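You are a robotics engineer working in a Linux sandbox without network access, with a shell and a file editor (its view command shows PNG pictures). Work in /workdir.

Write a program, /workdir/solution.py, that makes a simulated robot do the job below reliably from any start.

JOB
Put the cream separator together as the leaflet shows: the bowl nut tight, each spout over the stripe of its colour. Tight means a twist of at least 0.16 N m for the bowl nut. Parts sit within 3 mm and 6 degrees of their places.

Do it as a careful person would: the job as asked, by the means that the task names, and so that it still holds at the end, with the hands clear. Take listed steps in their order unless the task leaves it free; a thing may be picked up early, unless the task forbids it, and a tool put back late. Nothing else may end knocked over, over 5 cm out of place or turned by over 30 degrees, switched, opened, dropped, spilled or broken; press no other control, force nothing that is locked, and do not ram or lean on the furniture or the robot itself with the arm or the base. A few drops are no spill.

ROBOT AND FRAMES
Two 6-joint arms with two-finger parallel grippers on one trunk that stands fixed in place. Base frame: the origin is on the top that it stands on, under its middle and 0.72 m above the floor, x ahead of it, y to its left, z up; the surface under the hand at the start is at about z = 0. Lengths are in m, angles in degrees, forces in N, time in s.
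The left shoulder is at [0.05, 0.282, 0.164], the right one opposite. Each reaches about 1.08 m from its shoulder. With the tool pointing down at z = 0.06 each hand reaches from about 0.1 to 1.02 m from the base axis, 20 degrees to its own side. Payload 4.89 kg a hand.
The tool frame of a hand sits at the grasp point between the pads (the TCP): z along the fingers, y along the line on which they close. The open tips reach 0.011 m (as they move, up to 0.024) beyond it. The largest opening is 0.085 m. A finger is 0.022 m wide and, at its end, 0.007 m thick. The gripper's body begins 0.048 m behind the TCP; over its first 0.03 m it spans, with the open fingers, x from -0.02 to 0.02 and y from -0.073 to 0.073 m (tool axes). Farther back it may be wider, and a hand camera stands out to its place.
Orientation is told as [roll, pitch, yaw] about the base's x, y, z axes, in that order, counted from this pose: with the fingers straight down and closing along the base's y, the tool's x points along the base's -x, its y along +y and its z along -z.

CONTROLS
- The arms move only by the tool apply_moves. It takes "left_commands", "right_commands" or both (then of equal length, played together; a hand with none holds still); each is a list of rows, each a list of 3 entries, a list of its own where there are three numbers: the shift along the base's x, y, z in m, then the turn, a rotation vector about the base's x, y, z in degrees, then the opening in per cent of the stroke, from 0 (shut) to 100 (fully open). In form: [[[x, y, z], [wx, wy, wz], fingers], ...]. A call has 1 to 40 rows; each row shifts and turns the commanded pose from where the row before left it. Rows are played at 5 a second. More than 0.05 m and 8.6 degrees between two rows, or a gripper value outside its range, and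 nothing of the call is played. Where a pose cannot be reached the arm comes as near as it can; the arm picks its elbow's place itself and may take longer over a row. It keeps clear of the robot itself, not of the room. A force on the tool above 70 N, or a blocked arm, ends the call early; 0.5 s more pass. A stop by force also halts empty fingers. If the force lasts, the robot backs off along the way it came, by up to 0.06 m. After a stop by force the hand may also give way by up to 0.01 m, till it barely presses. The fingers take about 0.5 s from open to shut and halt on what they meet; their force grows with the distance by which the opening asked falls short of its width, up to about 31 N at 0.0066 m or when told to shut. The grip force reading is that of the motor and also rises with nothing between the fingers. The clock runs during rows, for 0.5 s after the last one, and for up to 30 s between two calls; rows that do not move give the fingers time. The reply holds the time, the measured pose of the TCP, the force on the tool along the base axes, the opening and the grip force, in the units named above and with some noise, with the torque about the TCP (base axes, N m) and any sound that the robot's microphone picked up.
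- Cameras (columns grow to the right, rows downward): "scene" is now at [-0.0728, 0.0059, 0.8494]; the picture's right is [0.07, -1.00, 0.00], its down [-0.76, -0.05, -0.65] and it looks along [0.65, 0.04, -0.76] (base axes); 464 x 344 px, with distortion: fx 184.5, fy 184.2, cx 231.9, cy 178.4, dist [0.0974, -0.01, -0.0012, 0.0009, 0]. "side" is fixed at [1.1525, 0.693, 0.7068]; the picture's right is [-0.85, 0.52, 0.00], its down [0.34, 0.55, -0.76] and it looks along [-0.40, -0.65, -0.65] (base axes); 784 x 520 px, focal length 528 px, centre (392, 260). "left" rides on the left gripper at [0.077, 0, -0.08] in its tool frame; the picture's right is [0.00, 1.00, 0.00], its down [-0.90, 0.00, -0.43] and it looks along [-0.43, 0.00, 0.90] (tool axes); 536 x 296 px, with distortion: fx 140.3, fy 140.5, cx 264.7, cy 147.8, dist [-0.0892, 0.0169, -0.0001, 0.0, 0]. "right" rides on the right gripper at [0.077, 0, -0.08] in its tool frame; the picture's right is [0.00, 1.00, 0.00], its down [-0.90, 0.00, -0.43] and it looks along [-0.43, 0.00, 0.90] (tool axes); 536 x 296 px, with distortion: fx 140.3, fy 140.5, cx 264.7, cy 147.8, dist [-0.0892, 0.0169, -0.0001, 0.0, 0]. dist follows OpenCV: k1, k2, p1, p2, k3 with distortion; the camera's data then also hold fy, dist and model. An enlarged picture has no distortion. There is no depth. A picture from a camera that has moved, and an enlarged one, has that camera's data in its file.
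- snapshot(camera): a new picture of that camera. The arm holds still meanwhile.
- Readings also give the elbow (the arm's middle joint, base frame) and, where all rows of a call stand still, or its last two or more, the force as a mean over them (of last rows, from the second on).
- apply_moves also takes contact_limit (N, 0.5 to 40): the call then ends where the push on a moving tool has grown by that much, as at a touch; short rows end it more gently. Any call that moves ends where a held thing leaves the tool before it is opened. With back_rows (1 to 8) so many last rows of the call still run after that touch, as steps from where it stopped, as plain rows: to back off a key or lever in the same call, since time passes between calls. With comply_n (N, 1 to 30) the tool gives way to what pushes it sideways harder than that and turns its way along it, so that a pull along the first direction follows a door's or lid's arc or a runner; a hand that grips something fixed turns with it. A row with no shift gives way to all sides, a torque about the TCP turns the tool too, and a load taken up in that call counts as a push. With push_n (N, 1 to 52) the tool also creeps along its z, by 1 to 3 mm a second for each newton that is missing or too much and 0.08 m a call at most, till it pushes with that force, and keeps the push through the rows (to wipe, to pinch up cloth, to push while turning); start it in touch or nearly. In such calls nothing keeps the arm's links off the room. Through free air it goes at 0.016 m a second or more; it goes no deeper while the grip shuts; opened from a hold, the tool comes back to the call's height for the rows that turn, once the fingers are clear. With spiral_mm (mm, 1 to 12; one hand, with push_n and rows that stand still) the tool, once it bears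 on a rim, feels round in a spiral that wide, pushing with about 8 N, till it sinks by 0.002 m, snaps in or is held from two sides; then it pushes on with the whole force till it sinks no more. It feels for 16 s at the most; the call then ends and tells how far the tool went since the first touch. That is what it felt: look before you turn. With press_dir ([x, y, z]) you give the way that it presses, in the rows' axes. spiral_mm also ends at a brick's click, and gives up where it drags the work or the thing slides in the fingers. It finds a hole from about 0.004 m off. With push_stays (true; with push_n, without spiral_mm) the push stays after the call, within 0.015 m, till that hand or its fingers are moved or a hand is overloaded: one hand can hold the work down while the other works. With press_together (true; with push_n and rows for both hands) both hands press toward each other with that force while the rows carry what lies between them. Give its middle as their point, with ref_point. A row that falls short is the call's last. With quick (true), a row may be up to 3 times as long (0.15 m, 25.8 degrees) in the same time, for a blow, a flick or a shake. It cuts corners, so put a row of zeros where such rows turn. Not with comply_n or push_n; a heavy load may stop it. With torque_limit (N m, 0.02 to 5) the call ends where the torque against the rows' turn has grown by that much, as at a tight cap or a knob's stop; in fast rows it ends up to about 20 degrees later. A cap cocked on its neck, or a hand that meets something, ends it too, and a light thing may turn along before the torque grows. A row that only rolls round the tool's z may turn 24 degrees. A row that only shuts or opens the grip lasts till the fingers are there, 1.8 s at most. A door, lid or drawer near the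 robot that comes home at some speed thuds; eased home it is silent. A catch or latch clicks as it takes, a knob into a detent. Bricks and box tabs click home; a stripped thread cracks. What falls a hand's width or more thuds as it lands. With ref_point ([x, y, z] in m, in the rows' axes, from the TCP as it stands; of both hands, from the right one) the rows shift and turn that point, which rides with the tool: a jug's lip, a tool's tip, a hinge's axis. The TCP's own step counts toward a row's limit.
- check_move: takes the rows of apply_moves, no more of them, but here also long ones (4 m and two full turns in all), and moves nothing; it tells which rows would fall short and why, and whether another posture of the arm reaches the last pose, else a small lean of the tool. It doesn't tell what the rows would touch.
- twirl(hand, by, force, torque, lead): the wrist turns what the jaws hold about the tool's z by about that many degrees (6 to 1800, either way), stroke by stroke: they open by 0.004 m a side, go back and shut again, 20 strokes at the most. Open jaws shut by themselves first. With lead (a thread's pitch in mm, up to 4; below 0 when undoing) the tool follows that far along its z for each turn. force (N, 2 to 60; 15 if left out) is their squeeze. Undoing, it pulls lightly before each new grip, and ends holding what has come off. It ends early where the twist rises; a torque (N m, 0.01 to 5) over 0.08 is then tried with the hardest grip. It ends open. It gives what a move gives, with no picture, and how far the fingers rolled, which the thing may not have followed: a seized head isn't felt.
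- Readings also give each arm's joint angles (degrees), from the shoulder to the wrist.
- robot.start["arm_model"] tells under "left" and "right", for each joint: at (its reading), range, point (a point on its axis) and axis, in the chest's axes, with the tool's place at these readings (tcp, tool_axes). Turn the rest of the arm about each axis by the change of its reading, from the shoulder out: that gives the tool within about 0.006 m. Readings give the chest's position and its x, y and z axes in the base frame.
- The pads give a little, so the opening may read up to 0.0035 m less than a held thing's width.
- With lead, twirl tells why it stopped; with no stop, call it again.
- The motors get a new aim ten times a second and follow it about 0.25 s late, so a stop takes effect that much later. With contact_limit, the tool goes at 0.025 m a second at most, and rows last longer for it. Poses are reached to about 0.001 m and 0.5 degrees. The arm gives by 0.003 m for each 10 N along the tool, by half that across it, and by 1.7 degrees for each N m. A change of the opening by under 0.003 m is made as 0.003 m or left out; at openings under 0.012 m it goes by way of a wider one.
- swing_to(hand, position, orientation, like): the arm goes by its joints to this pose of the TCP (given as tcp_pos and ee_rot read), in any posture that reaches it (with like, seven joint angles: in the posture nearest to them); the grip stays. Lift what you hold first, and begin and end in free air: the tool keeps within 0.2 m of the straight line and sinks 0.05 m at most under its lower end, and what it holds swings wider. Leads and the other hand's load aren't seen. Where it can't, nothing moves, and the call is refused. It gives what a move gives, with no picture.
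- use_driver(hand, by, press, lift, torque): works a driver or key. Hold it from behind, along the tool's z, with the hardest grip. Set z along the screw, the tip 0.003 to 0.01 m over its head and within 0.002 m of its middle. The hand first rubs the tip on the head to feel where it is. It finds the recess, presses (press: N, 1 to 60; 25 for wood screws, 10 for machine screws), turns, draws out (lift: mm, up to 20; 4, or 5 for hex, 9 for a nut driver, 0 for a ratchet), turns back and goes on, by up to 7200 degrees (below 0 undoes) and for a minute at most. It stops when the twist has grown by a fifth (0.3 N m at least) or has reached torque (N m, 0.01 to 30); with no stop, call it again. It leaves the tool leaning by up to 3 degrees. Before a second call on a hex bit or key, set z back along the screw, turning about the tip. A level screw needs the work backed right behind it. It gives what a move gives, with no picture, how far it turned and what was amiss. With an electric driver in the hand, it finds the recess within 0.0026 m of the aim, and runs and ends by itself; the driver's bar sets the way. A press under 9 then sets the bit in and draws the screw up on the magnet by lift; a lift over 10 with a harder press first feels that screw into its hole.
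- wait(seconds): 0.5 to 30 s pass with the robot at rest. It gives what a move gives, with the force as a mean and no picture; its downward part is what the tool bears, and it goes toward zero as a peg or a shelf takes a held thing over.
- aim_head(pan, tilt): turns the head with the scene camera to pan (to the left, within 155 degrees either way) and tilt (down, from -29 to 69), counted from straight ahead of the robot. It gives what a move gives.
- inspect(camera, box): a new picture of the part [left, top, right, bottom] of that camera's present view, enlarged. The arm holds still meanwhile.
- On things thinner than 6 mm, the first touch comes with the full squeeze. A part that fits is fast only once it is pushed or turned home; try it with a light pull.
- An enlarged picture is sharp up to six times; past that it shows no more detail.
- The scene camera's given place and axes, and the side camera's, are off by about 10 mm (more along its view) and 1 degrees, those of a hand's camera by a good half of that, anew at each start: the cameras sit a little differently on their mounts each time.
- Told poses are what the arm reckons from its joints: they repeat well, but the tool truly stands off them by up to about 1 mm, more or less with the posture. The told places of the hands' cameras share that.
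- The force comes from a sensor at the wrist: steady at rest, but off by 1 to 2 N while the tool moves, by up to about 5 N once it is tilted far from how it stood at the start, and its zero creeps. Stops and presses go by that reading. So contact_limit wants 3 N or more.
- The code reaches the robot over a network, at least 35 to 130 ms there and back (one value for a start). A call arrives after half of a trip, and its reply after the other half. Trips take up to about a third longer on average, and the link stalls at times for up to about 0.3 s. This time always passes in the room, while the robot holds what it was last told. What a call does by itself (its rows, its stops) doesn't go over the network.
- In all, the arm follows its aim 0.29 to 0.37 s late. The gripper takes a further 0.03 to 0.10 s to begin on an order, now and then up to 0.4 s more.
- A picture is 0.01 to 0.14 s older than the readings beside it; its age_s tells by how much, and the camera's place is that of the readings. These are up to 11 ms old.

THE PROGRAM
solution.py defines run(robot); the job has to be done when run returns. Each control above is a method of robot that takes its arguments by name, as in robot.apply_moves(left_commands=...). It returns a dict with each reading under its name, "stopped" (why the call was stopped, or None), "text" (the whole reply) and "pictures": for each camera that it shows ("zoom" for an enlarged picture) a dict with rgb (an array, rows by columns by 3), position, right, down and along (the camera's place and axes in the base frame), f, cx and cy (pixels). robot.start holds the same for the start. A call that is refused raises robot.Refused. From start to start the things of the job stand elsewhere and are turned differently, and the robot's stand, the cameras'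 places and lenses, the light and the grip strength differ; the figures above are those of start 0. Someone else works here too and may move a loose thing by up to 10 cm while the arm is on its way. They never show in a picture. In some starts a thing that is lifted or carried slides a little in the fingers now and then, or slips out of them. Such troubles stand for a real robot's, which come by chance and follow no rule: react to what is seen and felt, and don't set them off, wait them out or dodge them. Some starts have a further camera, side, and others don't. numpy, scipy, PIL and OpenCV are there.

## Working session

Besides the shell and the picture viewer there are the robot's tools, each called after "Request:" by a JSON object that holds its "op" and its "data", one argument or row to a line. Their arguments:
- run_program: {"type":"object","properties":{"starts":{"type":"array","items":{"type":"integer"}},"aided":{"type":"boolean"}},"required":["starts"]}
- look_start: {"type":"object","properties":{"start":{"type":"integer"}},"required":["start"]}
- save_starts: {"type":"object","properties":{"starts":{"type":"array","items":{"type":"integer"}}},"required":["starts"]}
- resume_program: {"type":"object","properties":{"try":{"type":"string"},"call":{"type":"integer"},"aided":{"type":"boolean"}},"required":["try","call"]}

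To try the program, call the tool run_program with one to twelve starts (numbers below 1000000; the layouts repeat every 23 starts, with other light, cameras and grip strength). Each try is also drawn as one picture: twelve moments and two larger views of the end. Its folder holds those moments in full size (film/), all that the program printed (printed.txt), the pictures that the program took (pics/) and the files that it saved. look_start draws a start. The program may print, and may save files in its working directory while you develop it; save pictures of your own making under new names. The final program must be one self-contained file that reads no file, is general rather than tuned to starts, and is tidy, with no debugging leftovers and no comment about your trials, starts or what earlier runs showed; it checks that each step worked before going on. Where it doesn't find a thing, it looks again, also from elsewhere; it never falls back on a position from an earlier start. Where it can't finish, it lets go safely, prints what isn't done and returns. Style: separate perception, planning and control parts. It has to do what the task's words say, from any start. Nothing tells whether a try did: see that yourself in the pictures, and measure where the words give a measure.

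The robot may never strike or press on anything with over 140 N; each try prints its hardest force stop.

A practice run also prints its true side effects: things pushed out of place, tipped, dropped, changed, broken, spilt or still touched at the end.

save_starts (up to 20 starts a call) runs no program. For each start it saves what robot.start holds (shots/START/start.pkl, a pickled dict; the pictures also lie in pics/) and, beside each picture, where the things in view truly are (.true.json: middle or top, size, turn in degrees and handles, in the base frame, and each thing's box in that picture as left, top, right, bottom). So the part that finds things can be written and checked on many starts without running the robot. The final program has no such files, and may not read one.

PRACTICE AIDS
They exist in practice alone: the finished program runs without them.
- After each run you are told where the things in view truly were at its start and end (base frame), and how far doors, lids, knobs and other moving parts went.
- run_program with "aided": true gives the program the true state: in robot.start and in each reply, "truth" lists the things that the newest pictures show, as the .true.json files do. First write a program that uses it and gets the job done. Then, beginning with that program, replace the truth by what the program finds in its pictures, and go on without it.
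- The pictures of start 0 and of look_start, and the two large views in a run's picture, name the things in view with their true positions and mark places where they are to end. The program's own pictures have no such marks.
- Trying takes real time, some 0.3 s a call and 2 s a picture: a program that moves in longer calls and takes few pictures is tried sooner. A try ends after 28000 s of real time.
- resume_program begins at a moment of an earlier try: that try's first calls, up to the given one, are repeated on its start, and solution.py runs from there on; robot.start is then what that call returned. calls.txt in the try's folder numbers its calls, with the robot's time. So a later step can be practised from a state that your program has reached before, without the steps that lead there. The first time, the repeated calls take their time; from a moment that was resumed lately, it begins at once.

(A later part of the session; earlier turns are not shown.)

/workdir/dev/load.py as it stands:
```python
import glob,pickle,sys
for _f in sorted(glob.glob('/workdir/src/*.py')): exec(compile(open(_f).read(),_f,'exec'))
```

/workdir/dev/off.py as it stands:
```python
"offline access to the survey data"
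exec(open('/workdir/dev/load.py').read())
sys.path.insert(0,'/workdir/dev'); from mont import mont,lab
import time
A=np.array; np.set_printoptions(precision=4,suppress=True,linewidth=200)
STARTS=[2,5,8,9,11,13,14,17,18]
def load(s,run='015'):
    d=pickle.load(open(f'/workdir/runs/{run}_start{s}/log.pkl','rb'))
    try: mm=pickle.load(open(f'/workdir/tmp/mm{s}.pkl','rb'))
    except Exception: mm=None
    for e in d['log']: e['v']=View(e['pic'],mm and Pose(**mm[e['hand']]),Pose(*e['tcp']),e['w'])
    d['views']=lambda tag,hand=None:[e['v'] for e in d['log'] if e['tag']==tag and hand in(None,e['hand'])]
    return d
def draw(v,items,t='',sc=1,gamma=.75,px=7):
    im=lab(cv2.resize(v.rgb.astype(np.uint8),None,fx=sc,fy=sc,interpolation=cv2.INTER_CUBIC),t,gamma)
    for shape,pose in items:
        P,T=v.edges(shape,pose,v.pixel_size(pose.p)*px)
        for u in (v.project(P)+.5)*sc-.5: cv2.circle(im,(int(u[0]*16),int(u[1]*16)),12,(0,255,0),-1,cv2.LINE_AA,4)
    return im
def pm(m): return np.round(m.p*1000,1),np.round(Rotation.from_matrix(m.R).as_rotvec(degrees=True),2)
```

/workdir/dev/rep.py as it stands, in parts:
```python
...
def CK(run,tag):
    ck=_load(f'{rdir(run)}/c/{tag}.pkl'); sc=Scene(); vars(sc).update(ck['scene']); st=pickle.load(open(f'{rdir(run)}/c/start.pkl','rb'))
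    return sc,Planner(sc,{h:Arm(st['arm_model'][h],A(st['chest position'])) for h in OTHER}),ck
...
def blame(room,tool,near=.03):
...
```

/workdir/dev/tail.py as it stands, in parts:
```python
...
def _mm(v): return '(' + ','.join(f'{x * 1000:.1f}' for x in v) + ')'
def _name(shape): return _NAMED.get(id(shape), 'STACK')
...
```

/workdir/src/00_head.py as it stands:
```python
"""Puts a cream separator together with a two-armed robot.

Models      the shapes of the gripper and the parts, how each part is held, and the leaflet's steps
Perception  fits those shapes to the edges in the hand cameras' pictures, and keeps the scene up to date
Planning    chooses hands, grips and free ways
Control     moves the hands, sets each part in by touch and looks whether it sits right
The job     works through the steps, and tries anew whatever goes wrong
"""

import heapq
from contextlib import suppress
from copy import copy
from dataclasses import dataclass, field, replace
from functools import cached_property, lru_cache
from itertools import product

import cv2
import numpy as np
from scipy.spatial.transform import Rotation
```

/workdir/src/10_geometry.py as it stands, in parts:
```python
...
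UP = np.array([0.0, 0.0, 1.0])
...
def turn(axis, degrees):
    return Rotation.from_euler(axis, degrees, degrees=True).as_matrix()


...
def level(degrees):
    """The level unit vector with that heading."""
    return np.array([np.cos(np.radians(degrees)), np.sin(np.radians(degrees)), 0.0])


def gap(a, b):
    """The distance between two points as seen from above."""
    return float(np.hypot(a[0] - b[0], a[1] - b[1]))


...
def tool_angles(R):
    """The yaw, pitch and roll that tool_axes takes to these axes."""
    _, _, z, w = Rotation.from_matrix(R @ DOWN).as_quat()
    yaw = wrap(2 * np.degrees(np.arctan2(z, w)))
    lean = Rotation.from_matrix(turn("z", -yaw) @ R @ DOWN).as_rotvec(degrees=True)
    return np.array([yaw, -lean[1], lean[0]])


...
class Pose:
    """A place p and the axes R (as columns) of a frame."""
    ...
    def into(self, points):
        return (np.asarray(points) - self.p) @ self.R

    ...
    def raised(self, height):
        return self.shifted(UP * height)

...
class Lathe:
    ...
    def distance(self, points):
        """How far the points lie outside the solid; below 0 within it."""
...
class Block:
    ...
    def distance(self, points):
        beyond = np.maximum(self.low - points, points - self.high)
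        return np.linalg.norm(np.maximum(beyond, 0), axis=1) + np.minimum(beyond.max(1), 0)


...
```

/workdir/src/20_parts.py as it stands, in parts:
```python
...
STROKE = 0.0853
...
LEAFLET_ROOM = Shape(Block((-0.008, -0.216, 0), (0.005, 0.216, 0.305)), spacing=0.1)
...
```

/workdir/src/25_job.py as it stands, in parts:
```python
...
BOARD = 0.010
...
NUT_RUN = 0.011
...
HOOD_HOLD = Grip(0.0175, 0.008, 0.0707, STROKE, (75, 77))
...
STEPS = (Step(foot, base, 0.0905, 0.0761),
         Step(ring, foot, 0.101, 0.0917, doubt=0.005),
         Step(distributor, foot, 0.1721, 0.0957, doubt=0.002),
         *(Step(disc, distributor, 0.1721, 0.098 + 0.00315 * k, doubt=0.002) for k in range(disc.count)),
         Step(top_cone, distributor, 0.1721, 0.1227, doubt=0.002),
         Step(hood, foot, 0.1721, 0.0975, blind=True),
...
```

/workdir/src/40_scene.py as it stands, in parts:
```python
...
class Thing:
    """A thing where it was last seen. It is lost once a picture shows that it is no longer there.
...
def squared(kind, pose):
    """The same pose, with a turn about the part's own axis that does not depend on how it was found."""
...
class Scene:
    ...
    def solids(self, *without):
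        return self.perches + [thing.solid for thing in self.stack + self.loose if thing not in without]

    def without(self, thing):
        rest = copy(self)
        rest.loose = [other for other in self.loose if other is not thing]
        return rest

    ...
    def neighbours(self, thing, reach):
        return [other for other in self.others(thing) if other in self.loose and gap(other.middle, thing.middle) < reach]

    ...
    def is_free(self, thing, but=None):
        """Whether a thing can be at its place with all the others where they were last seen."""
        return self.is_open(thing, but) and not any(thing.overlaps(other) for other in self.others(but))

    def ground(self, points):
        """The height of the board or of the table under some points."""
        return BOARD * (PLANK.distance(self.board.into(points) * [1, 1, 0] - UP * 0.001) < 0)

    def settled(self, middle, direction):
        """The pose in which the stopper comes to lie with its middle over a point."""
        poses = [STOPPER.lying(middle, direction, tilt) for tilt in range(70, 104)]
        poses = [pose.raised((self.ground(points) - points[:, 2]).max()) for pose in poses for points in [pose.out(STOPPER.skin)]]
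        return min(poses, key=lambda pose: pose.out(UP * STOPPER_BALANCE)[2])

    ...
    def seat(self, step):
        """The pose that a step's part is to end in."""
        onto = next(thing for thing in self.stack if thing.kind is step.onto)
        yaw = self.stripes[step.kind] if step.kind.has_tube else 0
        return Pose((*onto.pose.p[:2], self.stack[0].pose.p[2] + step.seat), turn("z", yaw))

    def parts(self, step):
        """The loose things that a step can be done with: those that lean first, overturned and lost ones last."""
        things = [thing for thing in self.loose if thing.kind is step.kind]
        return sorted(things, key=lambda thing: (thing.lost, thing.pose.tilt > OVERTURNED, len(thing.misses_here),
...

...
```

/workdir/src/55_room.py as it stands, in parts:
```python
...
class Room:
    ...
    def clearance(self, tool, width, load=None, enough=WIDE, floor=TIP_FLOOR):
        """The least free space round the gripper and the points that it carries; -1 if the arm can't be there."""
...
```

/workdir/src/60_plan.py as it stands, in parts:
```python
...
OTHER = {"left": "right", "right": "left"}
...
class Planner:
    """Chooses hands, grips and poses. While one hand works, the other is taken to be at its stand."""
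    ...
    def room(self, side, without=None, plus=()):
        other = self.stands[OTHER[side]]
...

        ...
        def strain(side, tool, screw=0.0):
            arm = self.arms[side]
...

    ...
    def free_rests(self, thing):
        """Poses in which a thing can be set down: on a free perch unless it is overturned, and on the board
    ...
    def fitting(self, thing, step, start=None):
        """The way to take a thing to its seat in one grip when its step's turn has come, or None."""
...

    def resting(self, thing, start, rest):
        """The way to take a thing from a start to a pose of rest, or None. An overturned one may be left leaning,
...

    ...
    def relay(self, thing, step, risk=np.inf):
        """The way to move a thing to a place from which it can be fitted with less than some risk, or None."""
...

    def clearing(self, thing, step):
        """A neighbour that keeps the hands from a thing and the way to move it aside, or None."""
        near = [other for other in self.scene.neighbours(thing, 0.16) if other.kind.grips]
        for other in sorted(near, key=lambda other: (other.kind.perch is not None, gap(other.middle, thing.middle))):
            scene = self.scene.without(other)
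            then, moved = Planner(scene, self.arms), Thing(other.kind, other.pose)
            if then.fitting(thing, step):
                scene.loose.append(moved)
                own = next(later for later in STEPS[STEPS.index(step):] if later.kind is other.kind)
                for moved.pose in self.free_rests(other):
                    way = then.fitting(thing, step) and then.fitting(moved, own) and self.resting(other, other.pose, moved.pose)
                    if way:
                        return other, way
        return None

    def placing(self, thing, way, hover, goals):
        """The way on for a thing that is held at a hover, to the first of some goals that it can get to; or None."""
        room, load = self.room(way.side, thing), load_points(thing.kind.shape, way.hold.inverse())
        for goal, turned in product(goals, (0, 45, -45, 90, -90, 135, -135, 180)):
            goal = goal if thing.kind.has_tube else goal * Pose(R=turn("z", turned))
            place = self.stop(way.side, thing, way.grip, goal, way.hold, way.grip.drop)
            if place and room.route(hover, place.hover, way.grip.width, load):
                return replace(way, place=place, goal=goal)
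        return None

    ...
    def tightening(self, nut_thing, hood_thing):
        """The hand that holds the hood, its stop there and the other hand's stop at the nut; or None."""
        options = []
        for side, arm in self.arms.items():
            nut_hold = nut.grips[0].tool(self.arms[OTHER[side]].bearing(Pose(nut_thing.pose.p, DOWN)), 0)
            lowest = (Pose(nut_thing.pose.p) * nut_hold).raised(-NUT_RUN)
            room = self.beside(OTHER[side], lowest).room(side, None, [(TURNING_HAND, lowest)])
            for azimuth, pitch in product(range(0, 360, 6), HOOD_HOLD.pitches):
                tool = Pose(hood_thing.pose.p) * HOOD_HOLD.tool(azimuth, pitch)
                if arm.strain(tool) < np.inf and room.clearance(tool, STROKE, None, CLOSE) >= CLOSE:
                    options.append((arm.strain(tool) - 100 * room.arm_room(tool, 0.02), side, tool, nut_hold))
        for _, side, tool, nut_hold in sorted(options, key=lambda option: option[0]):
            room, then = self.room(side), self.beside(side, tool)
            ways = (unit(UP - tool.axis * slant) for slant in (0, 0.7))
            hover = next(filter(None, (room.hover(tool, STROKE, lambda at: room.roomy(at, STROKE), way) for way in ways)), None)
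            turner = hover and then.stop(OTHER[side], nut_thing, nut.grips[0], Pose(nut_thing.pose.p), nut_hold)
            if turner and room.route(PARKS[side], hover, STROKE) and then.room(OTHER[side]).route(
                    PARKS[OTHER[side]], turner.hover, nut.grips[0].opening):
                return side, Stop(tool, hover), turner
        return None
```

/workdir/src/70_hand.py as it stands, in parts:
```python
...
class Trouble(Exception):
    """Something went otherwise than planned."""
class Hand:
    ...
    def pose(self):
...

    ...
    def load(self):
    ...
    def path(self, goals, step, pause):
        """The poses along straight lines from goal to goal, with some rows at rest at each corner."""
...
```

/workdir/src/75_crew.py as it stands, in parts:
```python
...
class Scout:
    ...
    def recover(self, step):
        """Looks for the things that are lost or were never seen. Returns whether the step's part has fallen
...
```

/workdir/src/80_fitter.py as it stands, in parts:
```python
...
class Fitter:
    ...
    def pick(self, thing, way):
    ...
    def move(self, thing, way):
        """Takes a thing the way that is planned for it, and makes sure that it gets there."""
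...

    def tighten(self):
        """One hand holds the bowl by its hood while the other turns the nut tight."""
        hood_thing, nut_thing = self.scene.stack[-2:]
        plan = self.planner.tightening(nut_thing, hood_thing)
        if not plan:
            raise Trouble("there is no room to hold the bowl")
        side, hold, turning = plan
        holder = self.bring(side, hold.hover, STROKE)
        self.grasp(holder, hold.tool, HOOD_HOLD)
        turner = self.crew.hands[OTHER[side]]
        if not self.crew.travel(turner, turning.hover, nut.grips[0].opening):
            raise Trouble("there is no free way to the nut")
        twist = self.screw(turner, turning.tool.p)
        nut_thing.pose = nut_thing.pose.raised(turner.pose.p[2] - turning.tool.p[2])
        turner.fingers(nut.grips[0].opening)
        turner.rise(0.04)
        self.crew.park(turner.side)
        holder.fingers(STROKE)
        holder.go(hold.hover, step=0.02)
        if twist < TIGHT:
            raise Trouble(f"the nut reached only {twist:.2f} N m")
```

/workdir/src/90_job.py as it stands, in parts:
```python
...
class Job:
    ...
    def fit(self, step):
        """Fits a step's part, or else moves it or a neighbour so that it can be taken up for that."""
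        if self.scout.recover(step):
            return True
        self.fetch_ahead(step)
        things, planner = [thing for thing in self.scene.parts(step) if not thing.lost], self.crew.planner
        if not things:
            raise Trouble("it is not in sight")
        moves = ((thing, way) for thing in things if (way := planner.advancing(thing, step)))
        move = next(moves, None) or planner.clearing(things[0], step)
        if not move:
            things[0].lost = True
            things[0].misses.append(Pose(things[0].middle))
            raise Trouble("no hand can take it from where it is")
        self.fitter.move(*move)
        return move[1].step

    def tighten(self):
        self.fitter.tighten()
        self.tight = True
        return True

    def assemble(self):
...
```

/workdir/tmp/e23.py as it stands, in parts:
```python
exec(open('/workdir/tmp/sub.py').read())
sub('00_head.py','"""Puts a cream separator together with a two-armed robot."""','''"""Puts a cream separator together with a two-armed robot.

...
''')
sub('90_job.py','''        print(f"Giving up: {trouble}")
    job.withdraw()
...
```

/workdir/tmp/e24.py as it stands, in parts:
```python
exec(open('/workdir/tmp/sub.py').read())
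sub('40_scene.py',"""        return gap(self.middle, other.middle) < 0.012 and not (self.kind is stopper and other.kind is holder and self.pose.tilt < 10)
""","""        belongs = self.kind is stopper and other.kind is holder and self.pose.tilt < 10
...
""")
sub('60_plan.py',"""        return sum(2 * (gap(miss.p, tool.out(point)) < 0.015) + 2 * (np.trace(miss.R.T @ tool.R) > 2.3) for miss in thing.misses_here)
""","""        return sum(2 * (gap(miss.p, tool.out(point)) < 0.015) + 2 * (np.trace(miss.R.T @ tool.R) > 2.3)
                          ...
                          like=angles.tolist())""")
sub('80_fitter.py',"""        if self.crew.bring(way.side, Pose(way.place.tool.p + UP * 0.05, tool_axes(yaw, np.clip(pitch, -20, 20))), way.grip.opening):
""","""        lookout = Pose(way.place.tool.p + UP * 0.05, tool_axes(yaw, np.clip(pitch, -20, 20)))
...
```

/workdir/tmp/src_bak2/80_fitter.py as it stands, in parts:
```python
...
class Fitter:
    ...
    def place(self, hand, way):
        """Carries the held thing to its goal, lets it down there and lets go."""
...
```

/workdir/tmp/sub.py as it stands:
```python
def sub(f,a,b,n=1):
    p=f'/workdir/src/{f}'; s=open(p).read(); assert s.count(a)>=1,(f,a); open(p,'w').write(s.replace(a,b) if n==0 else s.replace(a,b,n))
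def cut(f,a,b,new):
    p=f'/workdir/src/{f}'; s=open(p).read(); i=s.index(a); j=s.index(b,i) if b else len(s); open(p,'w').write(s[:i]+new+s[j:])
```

View /workdir/runs/033_start21/film.png

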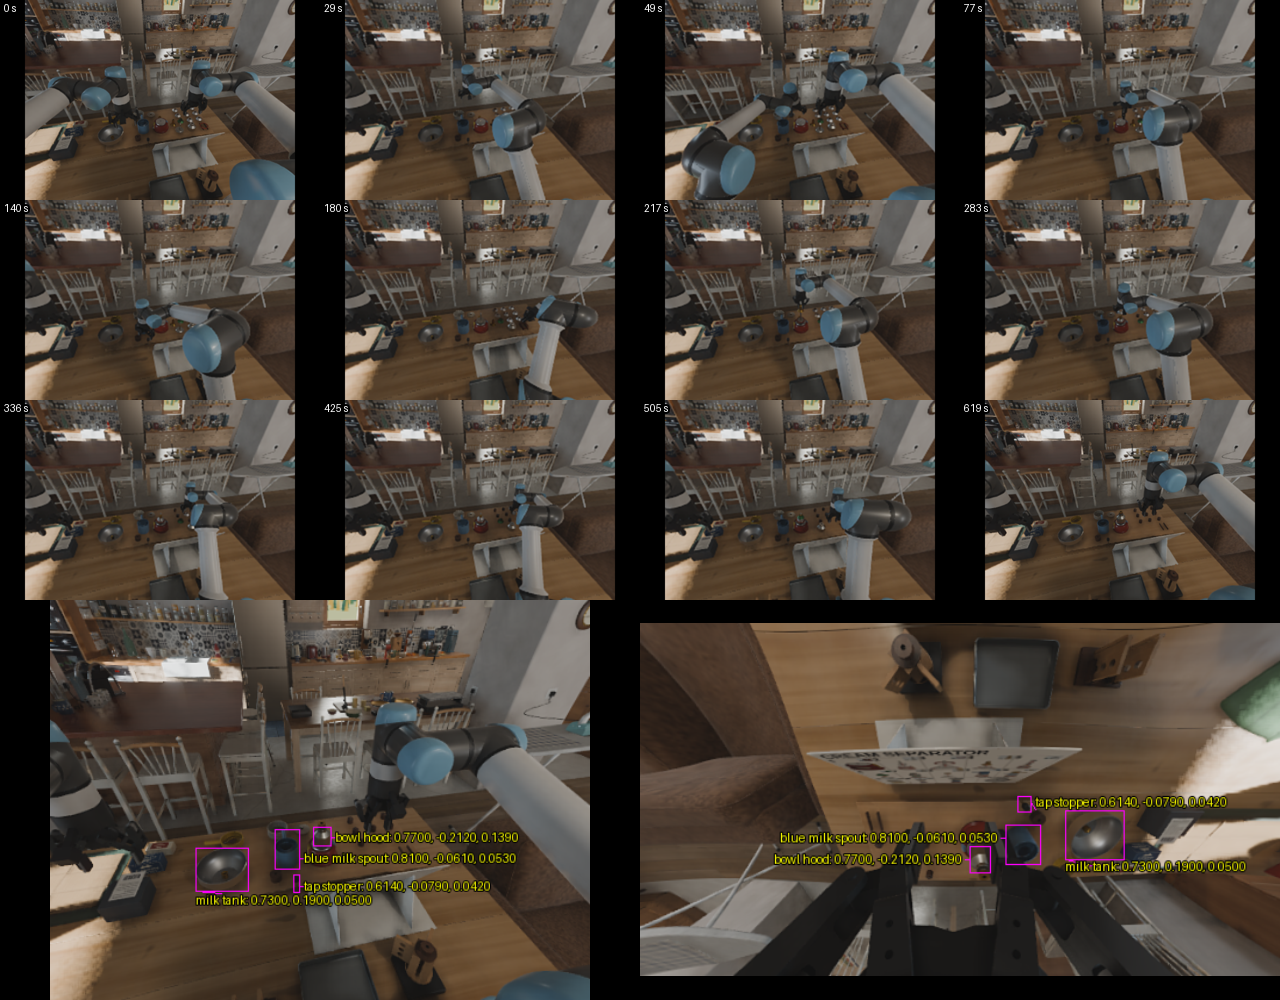

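```bash
cd /workdir; cat > tmp/h4.py <<'E'
exec(open('/workdir/dev/rep.py').read())
for run in ('032_start88','032_start85'):
    sc,pl,ck=CK(run,'14t')
    print(run,[(t.kind.name,_mm(t.pose.p),round(t.pose.tilt)) for t in sc.loose])
    st=[t for t in sc.loose if t.kind is stopper][0]
    t=time.time(); r=pl.tightening(*sc.stack[::-1][:2]); print('as is',r and (r[0],np.round(tool_angles(r[1].tool.R))),time.time()-t)
    st.pose=Pose((.614,-.079,0))
    t=time.time(); r=pl.tightening(*sc.stack[::-1][:2]); print('upright',r and (r[0],np.round(tool_angles(r[1].tool.R))),time.time()-t)
    hood_thing,nut_thing=sc.stack[-2:]
    for az in range(-60,0,6):
        tool=Pose(hood_thing.pose.p)*HOOD_HOLD.tool(az,75); room=pl.room('left')
        print(az,round(room.clearance(tool,STROKE,None,.02),4),round(room.arm.strain(tool),2),blame(room,tool,.01))
E
python3 tmp/h4.py; python3 - <<'E'
import cv2,glob,json,numpy as np
ims=[]
for f in sorted(glob.glob('/workdir/runs/033_start21/pics/*_zoom.json')):
    c=json.load(open(f)); c=c.get('camera',c)
    try: R=np.column_stack([c['right'],c['down'],c['along']]); q=(np.array([.614,-.079,.03])-c['position'])@R
    except Exception as e: print(c.keys()); break
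    im=cv2.imread(f[:-5]+'.png'); ff=c.get('f') or c.get('fx'); u=q[:2]/q[2]*ff+[c['cx'],c['cy']]; r=int(ff*.07/q[2])
    if q[2]>0 and r<u[0]<im.shape[1]-r and r<u[1]<im.shape[0]-r: ims.append(cv2.resize(im[int(u[1])-r:int(u[1])+r,int(u[0])-r:int(u[0])+r],(300,300)))
print(len(ims)); cv2.imwrite('/workdir/tmp/a.png',np.hstack(ims[:4]))
E
```

```text
032_start88 [('yellow spout', '(898.4,100.5,9.3)', 0), ('blue spout', '(776.2,-61.2,8.7)', 0), ('float chamber', '(958.7,-36.3,8.6)', 0), ('milk tank', '(709.1,182.8,9.0)', 0), ('float', '(958.4,-154.5,8.4)', 0), ("stopper's holder", '(686.2,-6.1,8.5)', 0), ('stopper', '(616.1,-94.8,13.3)', 84)]
as is ('left', array([-30.,  75.,  -0.])) 0.5830237865447998
upright ('left', array([-30.,  75.,  -0.])) 0.5715391635894775
-60 -1.0 0.0 ('bearing -24.9 elev 25.7 spare 0.132', ['3:TANK:-22', '4:TANK:-43', '5:TANK:-39'])
-54 -1.0 0.0 ('bearing -26.7 elev 26.4 spare 0.138', ['3:TANK:-40', '4:TANK:-61', '5:TANK:-39'])
-48 -1.0 0.0 ('bearing -28.6 elev 26.8 spare 0.142', ['3:TANK:-26', '4:TANK:-47', '5:TANK:-40'])
-42 -1.0 0.0 ('bearing -30.6 elev 26.9 spare 0.143', ['3:TANK:-3', '4:TANK:-24', '5:TANK:-32', '5:STOPPER:6', '6:STOPPER:6'])
-36 -1.0 0.0 ('bearing -32.7 elev 26.6 spare 0.141', ['4:TANK:-0', '5:TANK:-8', '5:STOPPER:8', '6:STOPPER:9'])
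-30 0.007 0.0 ('bearing -34.7 elev 26.1 spare 0.136', ['5:STOPPER:7', '6:LEAFLET_ROOM:5'])
-24 -1.0 0.0 ('bearing -36.8 elev 25.2 spare 0.128', ['4:STOPPER:8', '5:STOPPER:1', '5:LEAFLET_ROOM:-9', '6:LEAFLET_ROOM:-19', '7:LEAFLET_ROOM:-11'])
-18 -1.0 0.0 ('bearing -38.7 elev 24.0 spare 0.118', ['3:STOPPER:6', '4:STOPPER:-15', '5:STOPPER:-7', '5:LEAFLET_ROOM:-21', '6:LEAFLET_ROOM:-43', '7:LEAFLET_ROOM:-31'])
-12 -1.0 0.0 ('bearing -40.5 elev 22.4 spare 0.105', ['3:STOPPER:-14', '4:STOPPER:-35', '5:STOPPER:-18', '5:LEAFLET_ROOM:-29', '6:LEAFLET_ROOM:-53', '7:LEAFLET_ROOM:-35'])
-6 -1.0 0.0 ('bearing -42.2 elev 20.5 spare 0.090', ['3:STOPPER:-26', '4:STOPPER:-47', '4:LEAFLET_ROOM:3', '5:STOPPER:-29', '5:LEAFLET_ROOM:-40', '6:LEAFLET_ROOM:-51', '7:LEAFLET_ROOM:-38'])
032_start85 [('milk tank', '(714.1,196.5,9.2)', 0), ('yellow spout', '(952.8,157.7,10.6)', 0), ('float', '(957.6,-152.4,8.8)', 0), ('float chamber', '(958.1,-34.5,9.5)', 0), ('blue spout', '(774.9,-60.3,9.8)', 0), ("stopper's holder", '(684.3,-5.9,9.5)', 0), ('stopper', '(634.2,-118.5,14.5)', 85)]
as is ('left', array([-30.,  75.,  -0.])) 0.5217680931091309
upright ('left', array([-30.,  75.,  -0.])) 0.5639328956604004
-60 -1.0 0.0 ('bearing -25.0 elev 25.8 spare 0.132', ['3:TANK:-36', '4:TANK:-57', '5:TANK:-39'])
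-54 -1.0 0.0 ('bearing -26.7 elev 26.4 spare 0.139', ['3:TANK:-34', '4:TANK:-55', '5:TANK:-40'])
-48 -1.0 0.0 ('bearing -28.6 elev 26.8 spare 0.143', ['3:TANK:-12', '4:TANK:-33', '5:TANK:-40'])
-42 -1.0 0.0 ('bearing -30.6 elev 26.9 spare 0.144', ['4:TANK:-10', '5:TANK:-18', '5:STOPPER:6', '6:STOPPER:7'])
-36 0.007 0.0 ('bearing -32.7 elev 26.7 spare 0.142', ['5:TANK:6', '5:STOPPER:8', '6:STOPPER:9'])
-30 0.007 0.0 ('bearing -34.8 elev 26.1 spare 0.137', ['5:STOPPER:7'])
-24 -1.0 0.0 ('bearing -36.8 elev 25.2 spare 0.129', ['4:STOPPER:8', '5:STOPPER:2', '5:LEAFLET_ROOM:-2', '6:LEAFLET_ROOM:-8', '7:LEAFLET_ROOM:1'])
-18 -1.0 0.0 ('bearing -38.7 elev 24.0 spare 0.118', ['3:STOPPER:6', '4:STOPPER:-15', '5:STOPPER:-7', '5:LEAFLET_ROOM:-21', '6:LEAFLET_ROOM:-32', '7:LEAFLET_ROOM:-20'])
-12 -1.0 0.0 ('bearing -40.5 elev 22.4 spare 0.105', ['3:STOPPER:-14', '4:STOPPER:-35', '5:STOPPER:-17', '5:LEAFLET_ROOM:-30', '6:LEAFLET_ROOM:-47', '7:LEAFLET_ROOM:-25'])
-6 -1.0 0.0 ('bearing -42.2 elev 20.5 spare 0.090', ['3:STOPPER:-26', '4:STOPPER:-47', '5:STOPPER:-29', '5:LEAFLET_ROOM:-37', '6:LEAFLET_ROOM:-45', '7:LEAFLET_ROOM:-27'])
5
```

```bash
cd /workdir; cat tmp/u4.py tmp/u1.py; cat dev/off.py | head -30; ls shots 2>/dev/null | head -30 | tr '\n' ' '; ls runs | tr '\n' ' '
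```

```text
exec(open('/workdir/tmp/u1.py').read())
import os
def fresh(r):
    p=f'/workdir/tmp/fresh/{r}.pkl'; os.makedirs('/workdir/tmp/fresh',exist_ok=True)
    sc,pl,vs=views_of(r)
    if os.path.exists(p): vars(sc).update(_U(open(p,'rb')).load()); return sc,pl
    sc.loose=[t for t in sc.loose if t.kind is not stopper]; upgrade(sc,vs)
    sc.add_loose(vs,[stopper],Block(sc.board.p + PLANK.low - [0.09, 0, 0], sc.board.p + PLANK.high))
    sc.furniture[DASHER_BLADES]=Pose(sc.stack[0].pose.p*[1,1,0]+[-.515,-.17,0])
    _dump(vars(sc),p); return sc,pl
def play(sc,pl,upto=99,quiet=('disc',)):
    out=[]; tight=False
    while len(sc.stack)<=min(len(STEPS),upto):
        st=STEPS[len(sc.stack)-1]; t=time.time(); txt=''
        for later in STEPS[STEPS.index(st)+1:] if tight else ():
            x=sc.parts(later)[0]
            d=pl.fitting(x,later); risk=d.risk if d else np.inf
            if risk>CHANCY:
                w=pl.relay(x,later,risk-EASY); txt+=f'[EARLY r{risk:.1f} {x.kind.name} {desc(w)}] '
                if w: x.pose=squared(x.kind,w.goal)
        th=sc.parts(st)[0]; p=pl.fitting(th,st)
        if not p:
            w=pl.relay(th,st); mv=(th,w) if w else pl.clearing(th,st)
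            if mv: txt+=f'[MOVE {mv[0].kind.name} {desc(mv[1])} to {np.round(mv[1].goal.p-sc.stack[0].pose.p,2)}] '; mv[0].pose=squared(mv[0].kind,mv[1].goal); p=pl.fitting(th,st)
        if txt or not p or st.kind.name.split()[-1] not in quiet: out.append(f'{st.kind.name.split()[-1]} {txt}{desc(p)} r{p.risk if p else 99:.1f} {time.time()-t:.0f}s')
        sc.loose.remove(th); th.pose=sc.seat(st); sc.stack.append(th)
        if st.screw:
            t=time.time(); b=pl.tightening(th,sc.stack[-2]); out.append(f'TIGHT {b and (b[0],np.round(tool_angles(b[1].tool.R)))} {time.time()-t:.0f}s'); th.pose=th.pose.raised(-NUT_RUN); tight=True
    return out
if sys.argv[0].endswith('u4.py'):
  for r in R20[int(sys.argv[1])::int(sys.argv[2])]:
    sc,pl=fresh(r); print(r,np.round(sc.stack[0].pose.p[:2],2),' | '.join(play(sc,pl,quiet=('disc','foot','distributor','cone','nut','chamber','spout','tank'))),flush=True)
exec(open('/workdir/dev/rep.py').read())
def views_of(run):
    sc,pl,ck=CK(run,0); out=[]
    for n in range(3,19):
        pic,tool,w=pickle.load(open(f'{rdir(run)}/v/{n}.pkl','rb'))
        if abs(tool_angles(tool.R)[0])<3 and tool.p[2]>.29:
            side='left' if tool.p[1]>0 else 'right'; v=View(pic,ck['hands'][side][0],tool,w); v.n=n; out.append(v)
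    return sc,pl,out
R20=[f'020_start{s}' for s in (24,26,27,28,30,31,33,34,36,37,40,41)]
def upgrade(sc,vs):
    sc.furniture={k:v for k,v in sc.furniture.items() if k in (LEAFLET_ROOM,DASHER_BLADES)}; sc.mark_board(vs)
def desc(p):
    if not p: return 'NONE'
    a,b=tool_angles(p.pick.tool.R),tool_angles(p.place.tool.R); return f'{p.side[0]} y{a[0]:.0f}>{b[0]:.0f} p{a[1]:.0f}'+(f'>{b[1]:.0f}' if abs(a[1]-b[1])>2 else '')+f' c{p.pick.cost:.1f},{p.place.cost:.1f}'
def truth0(r):
    return pickle.load(open(f'{rdir(r)}/c/start.pkl','rb')).get('truth')
"offline access to the survey data"
exec(open('/workdir/dev/load.py').read())
sys.path.insert(0,'/workdir/dev'); from mont import mont,lab
import time
A=np.array; np.set_printoptions(precision=4,suppress=True,linewidth=200)
STARTS=[2,5,8,9,11,13,14,17,18]
def load(s,run='015'):
    d=pickle.load(open(f'/workdir/runs/{run}_start{s}/log.pkl','rb'))
    try: mm=pickle.load(open(f'/workdir/tmp/mm{s}.pkl','rb'))
    except Exception: mm=None
    for e in d['log']: e['v']=View(e['pic'],mm and Pose(**mm[e['hand']]),Pose(*e['tcp']),e['w'])
    d['views']=lambda tag,hand=None:[e['v'] for e in d['log'] if e['tag']==tag and hand in(None,e['hand'])]
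    return d
def draw(v,items,t='',sc=1,gamma=.75,px=7):
    im=lab(cv2.resize(v.rgb.astype(np.uint8),None,fx=sc,fy=sc,interpolation=cv2.INTER_CUBIC),t,gamma)
    for shape,pose in items:
        P,T=v.edges(shape,pose,v.pixel_size(pose.p)*px)
        for u in (v.project(P)+.5)*sc-.5: cv2.circle(im,(int(u[0]*16),int(u[1]*16)),12,(0,255,0),-1,cv2.LINE_AA,4)
    return im
def pm(m): return np.round(m.p*1000,1),np.round(Rotation.from_matrix(m.R).as_rotvec(degrees=True),2)
0 1 10 11 12 13 14 15 16 17 18 19 2 3 4 5 7 8 9 002_start0 003_start0 004_start0 005_start0 006_start0 007_start0 008_start0 009_start0 010_start0 011_start0 012_start0 013_start1 013_start12 013_start4 013_start7 014_start4 015_start11 015_start13 015_start14 015_start17 015_start18 015_start2 015_start5 015_start8 015_start9 016_start17 016_start4 017_start0 017_start2 018_start0 018_start2 018_start9 019_start0 019_start9 020_start24 020_start26 020_start27 020_start28 020_start30 020_start31 020_start33 020_start34 020_start36 020_start37 020_start40 020_start41 021_start41 022_start41 023_start35 023_start38 023_start39 023_start42 023_start51 023_start53 023_start56 023_start57 023_start60 023_start63 023_start64 024_start39 024_start47 024_start48 024_start49 024_start50 024_start53 024_start54 024_start55 024_start56 024_start57 024_start59 024_start61 025_start48 025_start49 025_start50 025_start55 025_start59 025_start63 026_start58 027_start48 027_start69 027_start70 027_start73 027_start74 027_start76 027_start77 027_start78 027_start79 027_start80 027_start83 027_start87 028_start69 029_start69 030_start69 031_start12 031_start48 031_start69 031_start70 031_start74 031_start76 031_start77 032_start48 032_start69 032_start76 032_start77 032_start85 032_start86 032_start88 032_start92 033_start100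 033_start101 033_start102 033_start103 033_start105 033_start106 033_start107 033_start20 033_start21 033_start22 
```

```bash
cd /workdir; cat > tmp/e25.py <<'E'
exec(open('/workdir/tmp/sub.py').read())
sub('40_scene.py','''    def without(self, thing):
        rest = copy(self)
        rest.loose = [other for other in self.loose if other is not thing]
''','''    def without(self, *things):
        rest = copy(self)
        rest.loose = [other for other in self.loose if other not in things]
''')
cut('60_plan.py','    def clearing(self, thing, step):','    def placing(','''    def aside(self, thing, is_possible):
        """The way to move a thing to where it can be fitted from and no longer hinders a task, or None."""
        scene, moved = self.scene.without(thing), Thing(thing.kind, thing.pose)
        then = Planner(scene, self.arms)
        scene.loose.append(moved)
        own = next(step for step in STEPS[len(scene.stack) - 1:] if step.kind is thing.kind)
        for moved.pose in self.free_rests(thing):
            if is_possible(then) and then.fitting(moved, own):
                yield moved.pose

    def clearing(self, thing, reach, is_possible):
        """A neighbour that hinders a task at a thing, alone or with a second one, and the way to move it aside; or None.
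        The task is given as a test of whether a planner can do it."""
        def without(*things):
            return Planner(self.scene.without(*things), self.arms)

        near = sorted((other for other in self.scene.neighbours(thing, reach) if other.kind.grips),
                      key=lambda other: (other.kind.perch is not None, gap(other.middle, thing.middle)))
        groups = [*permutations(near, 1), *permutations(near[:5], 2)] if is_possible(without(*near)) else []
        for first, *second in groups:
            if is_possible(without(first, *second)):
                for rest in without(*second).harmless_rests(first, is_possible):
                    way = self.scene.is_free(Thing(first.kind, rest), first) and self.resting(first, first.pose, rest)
                    if way:
                        return first, way
        return None

''')
sub('60_plan.py','''    def aside(self, thing, is_possible):
        """The way to move a thing to where it can be fitted from and no longer hinders a task, or None."""''','''    def harmless_rests(self, thing, is_possible):
        """The poses of rest from which a thing can be fitted, and in which it leaves a task possible."""''')
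sub('00_head.py','from itertools import product','from itertools import permutations, product')
sub('90_job.py',"planner.clearing(things[0], step)","planner.clearing(things[0], 0.16, lambda then: then.fitting(things[0], step))")
sub('90_job.py','''        self.fitter.tighten()
        self.tight = True
        return True
''','''        """Tightens the nut, or else moves a thing that leaves the hands no room for that."""
        hood_thing, nut_thing = self.scene.stack[-2:]
        planner = self.crew.planner
        self.scout.recover(STEPS[len(self.scene.stack) - 1])
        plan = planner.tightening(nut_thing, hood_thing)
        if plan:
            self.fitter.tighten(nut_thing, *plan)
            self.tight = True
        elif move := planner.clearing(hood_thing, 0.6, lambda then: then.tightening(nut_thing, hood_thing)):
            self.fitter.move(*move)
        else:
            raise Trouble("there is no room to hold the bowl")
        return self.tight
''')
sub('80_fitter.py','''    def tighten(self):
        """One hand holds the bowl by its hood while the other turns the nut tight."""
        hood_thing, nut_thing = self.scene.stack[-2:]
        plan = self.planner.tightening(nut_thing, hood_thing)
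        if not plan:
            raise Trouble("there is no room to hold the bowl")
        side, hold, turning = plan
''','''    def tighten(self, nut_thing, side, hold, turning):
        """The hand of one side holds the bowl by its hood while the other turns the nut tight."""
''')
sub('60_plan.py',"product(range(0, 360, 6), HOOD_HOLD.pitches)","product(range(0, 360, 3), HOOD_HOLD.pitches)")
E
python3 tmp/e25.py; cat > tmp/h5.py <<'E'
exec(open('/workdir/dev/rep.py').read())
import os
best={}
for d in sorted(glob.glob('/workdir/runs/02[4-7]_*')+glob.glob('/workdir/runs/03[12]_*')):
    if os.path.exists(d+'/c/0.pkl'): best[int(d.split('start')[-1])%23]=d.split('/')[-1]
for d in sorted(glob.glob('/workdir/runs/023_*')):
    if os.path.exists(d+'/c/0.pkl'): best.setdefault(int(d.split('start')[-1])%23,d.split('/')[-1])
print(best)
for k,run in sorted(best.items()):
    sc,pl,ck=CK(run,0); b=sc.stack[0].pose.p*[1,1,0]; lf=sc.furniture[LEAFLET_ROOM]
    s=f'{k:2d} b{np.round(b[:2]*100).astype(int)} L{np.round((lf.p-b)[:2]*100).astype(int)}{lf.yaw:.0f} '
    for kind in (foot,distributor,hood,nut,milk_spout,cream_spout,chamber,tin_float,tank,holder,stopper):
        t=[t for t in sc.loose if t.kind is kind]
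        if t: t=t[0]; m=np.round((t.middle-b)[:2]*100).astype(int); s+=f'{kind.name.split()[0][:2]}{kind.name.split()[-1][:1]}({m[0]},{m[1]})'+(f'{t.pose.yaw:.0f}' if kind.has_tube else '')+' '
    print(s)
E
python3 tmp/h5.py
```

```text
{16: '032_start85', 1: '031_start70', 2: '032_start48', 3: '024_start49', 4: '027_start73', 7: '032_start76', 8: '032_start77', 9: '027_start78', 10: '027_start79', 11: '027_start80', 13: '024_start59', 15: '024_start61', 0: '032_start92', 5: '031_start74', 14: '027_start83', 18: '027_start87', 17: '032_start86', 19: '032_start88', 12: '023_start35'}
 0 b[72 -1] L[-17 -25]1 bof(-6,-12) did(10,-11) boh(-6,-26) bon(16,-4) bls(1,15)0 yes(18,30)90 flc(19,17) flf(19,6) mit(-4,35) sth(-8,20) sts(-15,10) 
 1 b[ 77 -21] L[-21 -13]-2 bof(-7,-15) did(19,-9) boh(-5,-27) bon(11,-3) bls(1,15)-0 yes(16,37)-103 flc(19,18) flf(19,2) mit(-7,42) sth(-8,21) sts(-15,19) 
 2 b[ 72 -11] L[-19 -17]-5 bof(-7,-15) did(18,-11) boh(-7,-26) bon(10,-12) bls(1,15)-1 yes(18,31)90 flc(19,17) flf(19,6) mit(0,34) sth(-9,20) sts(-13,27) 
 3 b[72 -6] L[-19 -19]2 bof(-7,-15) did(13,-12) boh(-6,-24) bon(11,5) bls(1,15)-0 yes(18,31)89 flc(19,18) flf(19,6) mit(-3,43) sth(-8,21) sts(-12,27) 
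 4 b[ 72 -11] L[-19 -18]2 bof(-7,-15) did(12,-3) boh(-6,-26) bon(-14,-18) bls(0,15)-0 yes(18,31)90 flc(19,18) flf(19,6) mit(-1,42) sth(-9,20) sts(-12,14) 
 5 b[72 -6] L[-19 -22]-2 bof(-7,-15) did(18,-11) boh(-6,-26) bon(12,-9) bls(1,15)-0 yes(16,41)-89 flc(19,17) flf(18,2) mit(-7,40) sth(-8,20) sts(-15,25) 
 7 b[72 -6] L[-19 -19]-4 bof(-7,-15) did(18,-11) boh(-6,-26) bon(12,-2) bls(0,15)-1 yes(18,38)105 flc(19,17) flf(19,6) mit(-3,44) sth(-9,21) sts(-12,-4) 
 8 b[72 -6] L[-17 -19]-0 bof(-7,-15) did(16,-11) boh(-6,-26) bon(3,-12) bls(0,15)-0 yes(21,39)141 flc(19,18) flf(19,6) mit(-7,38) sth(-9,21) sts(-17,13) 
 9 b[ 77 -21] L[-18 -15]-5 bof(-7,-15) did(18,-10) boh(-6,-26) bon(12,-3) bls(-2,18)14 yes(16,43)-88 flc(19,18) flf(19,6) mit(-6,41) sth(-8,21) sts(-11,6) 
10 b[ 72 -11] L[-17 -14]-2 bof(-7,-15) did(13,-11) boh(-7,-28) bon(16,-4) bls(1,16)-167 yes(18,31)90 flc(19,18) flf(19,6) mit(-1,43) sth(-9,21) sts(-14,26) 
11 b[ 72 -11] L[-18 -23]4 bof(-7,-15) did(12,-8) boh(-5,-26) bon(19,-10) bls(6,15)169 yes(18,30)90 flc(19,17) flf(19,6) mit(-1,40) sth(-8,20) sts(-13,10) 
12 b[ 67 -11] L[ -5 -32]4 did(19,-10) boh(10,68) bon(12,-8) bls(0,15)-0 yes(18,31)89 flc(19,17) flf(19,6) mit(0,35) sth(-9,21) sts(-13,22) 
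13 b[72 -1] L[-18 -24]4 bof(-7,-15) did(10,-12) boh(-6,-26) bon(18,28) bls(1,15)-0 yes(18,38)80 flc(19,17) flf(19,6) mit(-1,44) sth(-8,20) sts(-18,4) 
14 b[ 72 -11] L[-20 -15]-5 bof(-7,-15) did(18,-11) boh(-6,-26) bon(17,-5) bls(-1,24)168 yes(18,30)90 flc(19,17) flf(19,6) mit(2,43) sth(-8,20) sts(-15,13) 
15 b[ 77 -21] L[-20 -23]-3 bof(-7,-15) did(16,-12) boh(-6,-25) bon(9,-12) bls(1,15)0 yes(21,40)131 flc(19,18) flf(14,3) mit(-3,36) sth(-9,21) sts(-12,1) 
16 b[ 77 -21] L[-20 -15]-6 bof(-5,-13) did(13,-10) boh(-7,-26) bon(11,6) bls(0,15)1 yes(18,37)121 flc(19,18) flf(19,6) mit(-6,41) sth(-9,20) sts(-13,13) 
17 b[ 72 -16] L[-19 -16]0 bof(-7,-14) did(12,-9) boh(-6,-26) bon(4,-13) bls(1,15)-0 yes(13,40)79 flc(19,18) flf(19,6) mit(-6,41) sth(-8,20) sts(-15,26) 
18 b[ 77 -21] L[-19 -17]-5 bof(-7,-15) did(12,-12) boh(-5,-25) bon(13,-3) bls(0,15)0 yes(16,33)95 flc(19,18) flf(18,6) mit(-5,34) sth(-9,21) sts(-8,14) 
19 b[ 77 -21] L[-18 -14]-3 bof(-7,-15) did(18,-11) boh(-7,-28) bon(11,3) bls(1,15)-0 yes(13,31)81 flc(19,18) flf(19,6) mit(-6,39) sth(-8,21) sts(-12,14) 
```

```bash
cd /workdir; cat > tmp/mc.py <<'E'
"planning-only play-through of made-up layouts: mc.py FIRST LAST STEP"
exec(open('/workdir/dev/rep.py').read())
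import os, types, contextlib
RUNS={16:'032_start85',1:'031_start70',2:'032_start48',3:'024_start49',4:'027_start73',7:'032_start76',8:'032_start77',9:'027_start78',10:'027_start79',11:'027_start80',13:'024_start59',15:'024_start61',0:'032_start92',5:'031_start74',14:'027_start83',18:'027_start87',17:'032_start86',19:'032_start88'}
SC=[CK(r,0)[0] for r in RUNS.values()]
VARY=(foot,distributor,hood,nut,milk_spout,cream_spout,tin_float,tank,stopper)
def one(sc,kind): return next((t for t in sc.loose if t.kind is kind),None)
def layout(seed):
    rng=np.random.default_rng(seed); run=list(RUNS.values())[rng.integers(len(RUNS))]; sc,pl,ck=CK(run,0); b=sc.stack[0].pose.p*[1,1,0]
    sc.centre=sc.stack[0].pose.p
    sc.loose=[t for t in sc.loose if t.kind not in VARY]
    for kind in VARY:
        for k in range(300):
            o=SC[rng.integers(len(SC))]; t=one(o,kind)
            if not t: continue
            jit=level(rng.uniform(0,360))*rng.uniform(0,.03)*(rng.random()<.35 or kind in (nut,stopper,tank) or k>20)
            m=(t.middle-o.stack[0].pose.p+b+jit)*[1,1,0]
            if kind is stopper: pose=Pose(m+UP*sc.ground(m[None])[0]) if rng.random()<.15 else sc.settled(m,rng.uniform(0,360))
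            else: pose=Pose(m+UP*BOARD,turn('z',(t.pose.yaw if rng.random()<.7 else rng.uniform(0,360))*kind.has_tube))
            new=Thing(kind,pose)
            if min(sh.distance(p.into(new.points)).min() for sh,p in sc.solids()+[(LEAFLET_ROOM,sc.furniture[LEAFLET_ROOM])])>.003 and (kind is stopper or sc.ground(m[None])[0]): break
        sc.loose.append(new)
    return run,sc,pl
def desc(p):
    a,b=tool_angles(p.pick.tool.R),tool_angles(p.place.tool.R); return f'{p.side[0]} y{a[0]:.0f}>{b[0]:.0f} p{a[1]:.0f}'
def play(sc,pl):
    out=[]; job=object.__new__(Job); job.scene=sc; job.tight=False; N=types.SimpleNamespace
    def move(th,way):
        if way.step: sc.loose.remove(th); th.pose=sc.seat(way.step); sc.stack.append(th)
        else: th.pose=squared(th.kind,way.goal); out.append(f'[{len(sc.stack)-1}: {th.kind.name.split()[0]} {desc(way)}]')
    def tighten(n,*a): n.pose=n.pose.raised(-NUT_RUN)
    job.crew=N(planner=pl); job.scout=N(recover=lambda s:False); job.fitter=N(move=move,tighten=tighten,let_go=lambda:None)
    def insist(task,action):
        for k in range(8):
            if action(): return
        raise Trouble('loops')
    job.insist=insist
    try: job.assemble(); return 'ok',out
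    except Trouble as e: return f'FAIL at {len(sc.stack)-1} {STEPS[len(sc.stack)-1].kind.name}: {e}',out
if sys.argv[0].endswith('mc.py'):
    for seed in range(*map(int,sys.argv[1:4])):
        run,sc,pl=layout(seed); t=time.process_time()
        try: res,out=play(sc,pl)
        except Exception: res,out='CRASH '+traceback.format_exc()[-400:],[]
        print(seed,run,np.round(sc.stack[0].pose.p[:2],2),res,' '.join(out),f'{time.process_time()-t:.0f}s',flush=True)
E
export OMP_NUM_THREADS=1 OPENBLAS_NUM_THREADS=1; nohup python3 tmp/mc.py 0 200 2 > tmp/mc0.txt 2>&1 &
export OMP_NUM_THREADS=1 OPENBLAS_NUM_THREADS=1; nohup python3 tmp/mc.py 1 200 2 > tmp/mc1.txt 2>&1 &
sleep 300; cat tmp/mc0.txt tmp/mc1.txt
```

```text
0 027_start87 [ 0.77 -0.21] ok [14: yellow l y121>30 p-10] [14: float r y54>96 p20] [14: stopper r y-39>90 p-3] 64s
2 027_start87 [ 0.77 -0.21] FAIL at 13 bowl nut: no hand can take it from where it is  44s
4 031_start74 [ 0.72 -0.06] ok  53s
6 027_start79 [ 0.72 -0.11] ok [15: stopper r y-62>-90 p-16] 84s
1 027_start79 [ 0.72 -0.11] ok [1: bowl r y0>0 p-0] 77s
3 027_start83 [ 0.72 -0.11] ok [1: bowl r y0>0 p-0] 72s
5 032_start92 [ 0.72 -0.01] ok  55s
7 032_start88 [ 0.77 -0.21] ok [14: stopper r y4>90 p11] [14: yellow l y32>-15 p20] [14: float r y45>45 p20] 64s
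```

```bash
cd /workdir; cat > tmp/h6.py <<'E'
exec(open('/workdir/tmp/mc.py').read())
def upto(sc,n):
    while len(sc.stack)-1<n:
        st=STEPS[len(sc.stack)-1]; th=sc.parts(st)[0]; sc.loose.remove(th); th.pose=sc.seat(st); sc.stack.append(th)
def where(sc):
    b=sc.stack[0].pose.p; print(np.round(b,3),' '.join(f"{t.kind.name}{np.round((t.middle-b)[:2]*1000).astype(int)}"+(f'{t.pose.yaw:.0f}' if t.kind.has_tube else '')+(f't{t.pose.tilt:.0f}' if t.kind is stopper else '') for t in sc.loose if t.kind not in (disc,top_cone,ring)))
if sys.argv[0].endswith('h6.py'):
  for a in sys.argv[1:]:
    seed,n=map(int,a.split(':')); run,sc,pl=layout(seed); where(sc); upto(sc,n); th=sc.parts(STEPS[n])[0]
    for side in OTHER:
        arm=pl.arms[side]
        for g in th.kind.grips:
            for p in g.pitches:
                ts=[th.pose*g.tool(az,p) for az in range(0,360,15)]; ts=[t for t in ts if arm.strain(t)<np.inf and abs(t.R[2,1])<.27]
                print(side,g.fits,p,len(ts),round(max([pl.room(side,th).clearance(t,g.opening,None,.01) for t in ts],default=-9),4),end=' | ')
        print()
E
python3 tmp/h6.py 2:13; cat tmp/mc0.txt tmp/mc1.txt | grep -v " ok "
```

```text
[ 0.772 -0.211  0.01 ] float chamber[186 176] stopper's holder[-86 205] bowl foot[ -77 -126] distributor[ 185 -112] bowl hood[ -64 -260] bowl nut[89  8] blue spout[  5 150]-0 yellow spout[185 378]105 float[188  59] milk tank[-39 330] stopper[-176  194]t85
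left True 0 0 -9 | left False 12 0 -9 | left False -12 0 -9 | left False 24 0 -9 | left False -24 0 -9 | left False 55 7 -1.0 | left False -55 4 -1.0 | left False 75 6 -1.0 | left False -75 1 -1.0 | left False 90 4 -1.0 | left False -90 0 -9 | left False 110 0 -9 | left False -110 0 -9 | 
right True 0 22 -0.0006 | right False 12 22 -0.0005 | right False -12 22 -0.0005 | right False 24 17 -0.0201 | right False -24 15 -0.0201 | right False 55 13 -0.0138 | right False -55 10 -0.0323 | right False 75 8 -1.0 | right False -75 3 -1.0 | right False 90 6 -1.0 | right False -90 0 -9 | right False 110 7 -1.0 | right False -110 3 -1.0 | 
2 027_start87 [ 0.77 -0.21] FAIL at 13 bowl nut: no hand can take it from where it is  44s
```

```bash
cd /workdir; cat > tmp/h7.py <<'E'
exec(open('/workdir/tmp/h6.py').read())
for sc in SC:
    gs=[]
    for t in sc.loose:
        if t.kind in VARY:
            d,n=min((sh.distance(p.into(t.points)).min(),_name(sh)) for sh,p in sc.solids(t)); gs.append((round(d*1000),t.kind.name,n))
    print(sorted(gs)[:3])
run,sc,pl=layout(2); th=one(sc,nut); w=pl.relay(th,STEPS[13]); print(w and desc(w))
E
python3 tmp/h7.py; sleep 420; cat tmp/mc0.txt tmp/mc1.txt | wc -l; cat tmp/mc0.txt tmp/mc1.txt | grep -v " ok "
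```

```text
[(19, 'stopper', 'HOLDER'), (24, 'bowl nut', 'FLOAT'), (24, 'float', 'NUT')]
[(17, 'bowl hood', 'DISC'), (25, 'stopper', 'HOLDER'), (29, 'bowl nut', 'BASE')]
[(27, 'blue spout', 'CHAMBER'), (29, 'distributor', 'DISC'), (30, 'float', 'CHAMBER')]
[(7, 'stopper', 'HOLDER'), (21, 'bowl foot', 'HOOD'), (21, 'bowl hood', 'FOOT')]
[(27, 'bowl foot', 'NUT'), (27, 'bowl nut', 'FOOT'), (28, 'blue spout', 'CHAMBER')]
[(16, 'stopper', 'BASE'), (29, 'blue spout', 'CHAMBER'), (30, 'distributor', 'DISC')]
[(29, 'blue spout', 'CHAMBER'), (30, 'bowl nut', 'TOP_CONE'), (30, 'float', 'CHAMBER')]
[(1, 'blue spout', 'HOLDER'), (31, 'float', 'CHAMBER'), (31, 'stopper', 'BASE')]
[(19, 'stopper', 'HOLDER'), (28, 'bowl hood', 'RING'), (30, 'distributor', 'DISC')]
[(22, 'bowl hood', 'DISC'), (30, 'blue spout', 'CHAMBER'), (30, 'float', 'CHAMBER')]
[(24, 'distributor', 'DISC'), (29, 'blue spout', 'CHAMBER'), (30, 'float', 'CHAMBER')]
[(16, 'stopper', 'BASE'), (28, 'blue spout', 'CHAMBER'), (28, 'bowl foot', 'HOOD')]
[(28, 'blue spout', 'CHAMBER'), (28, 'bowl foot', 'BASE'), (28, 'distributor', 'DISC')]
[(29, 'blue spout', 'CHAMBER'), (29, 'distributor', 'DISC'), (32, 'bowl nut', 'DISTRIBUTOR')]
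[(14, 'blue spout', 'HOLDER'), (24, 'bowl nut', 'DISTRIBUTOR'), (24, 'distributor', 'NUT')]
[(4, 'blue spout', 'STOPPER'), (4, 'stopper', 'MILK_SPOUT'), (27, 'distributor', 'DISC')]
[(16, 'stopper', 'HOLDER'), (27, 'bowl nut', 'TOP_CONE'), (29, 'blue spout', 'CHAMBER')]
[(12, 'stopper', 'HOLDER'), (27, 'bowl nut', 'BASE'), (28, 'bowl hood', 'RING')]
r y0>60 p-0
18
2 027_start87 [ 0.77 -0.21] FAIL at 13 bowl nut: no hand can take it from where it is  44s
```

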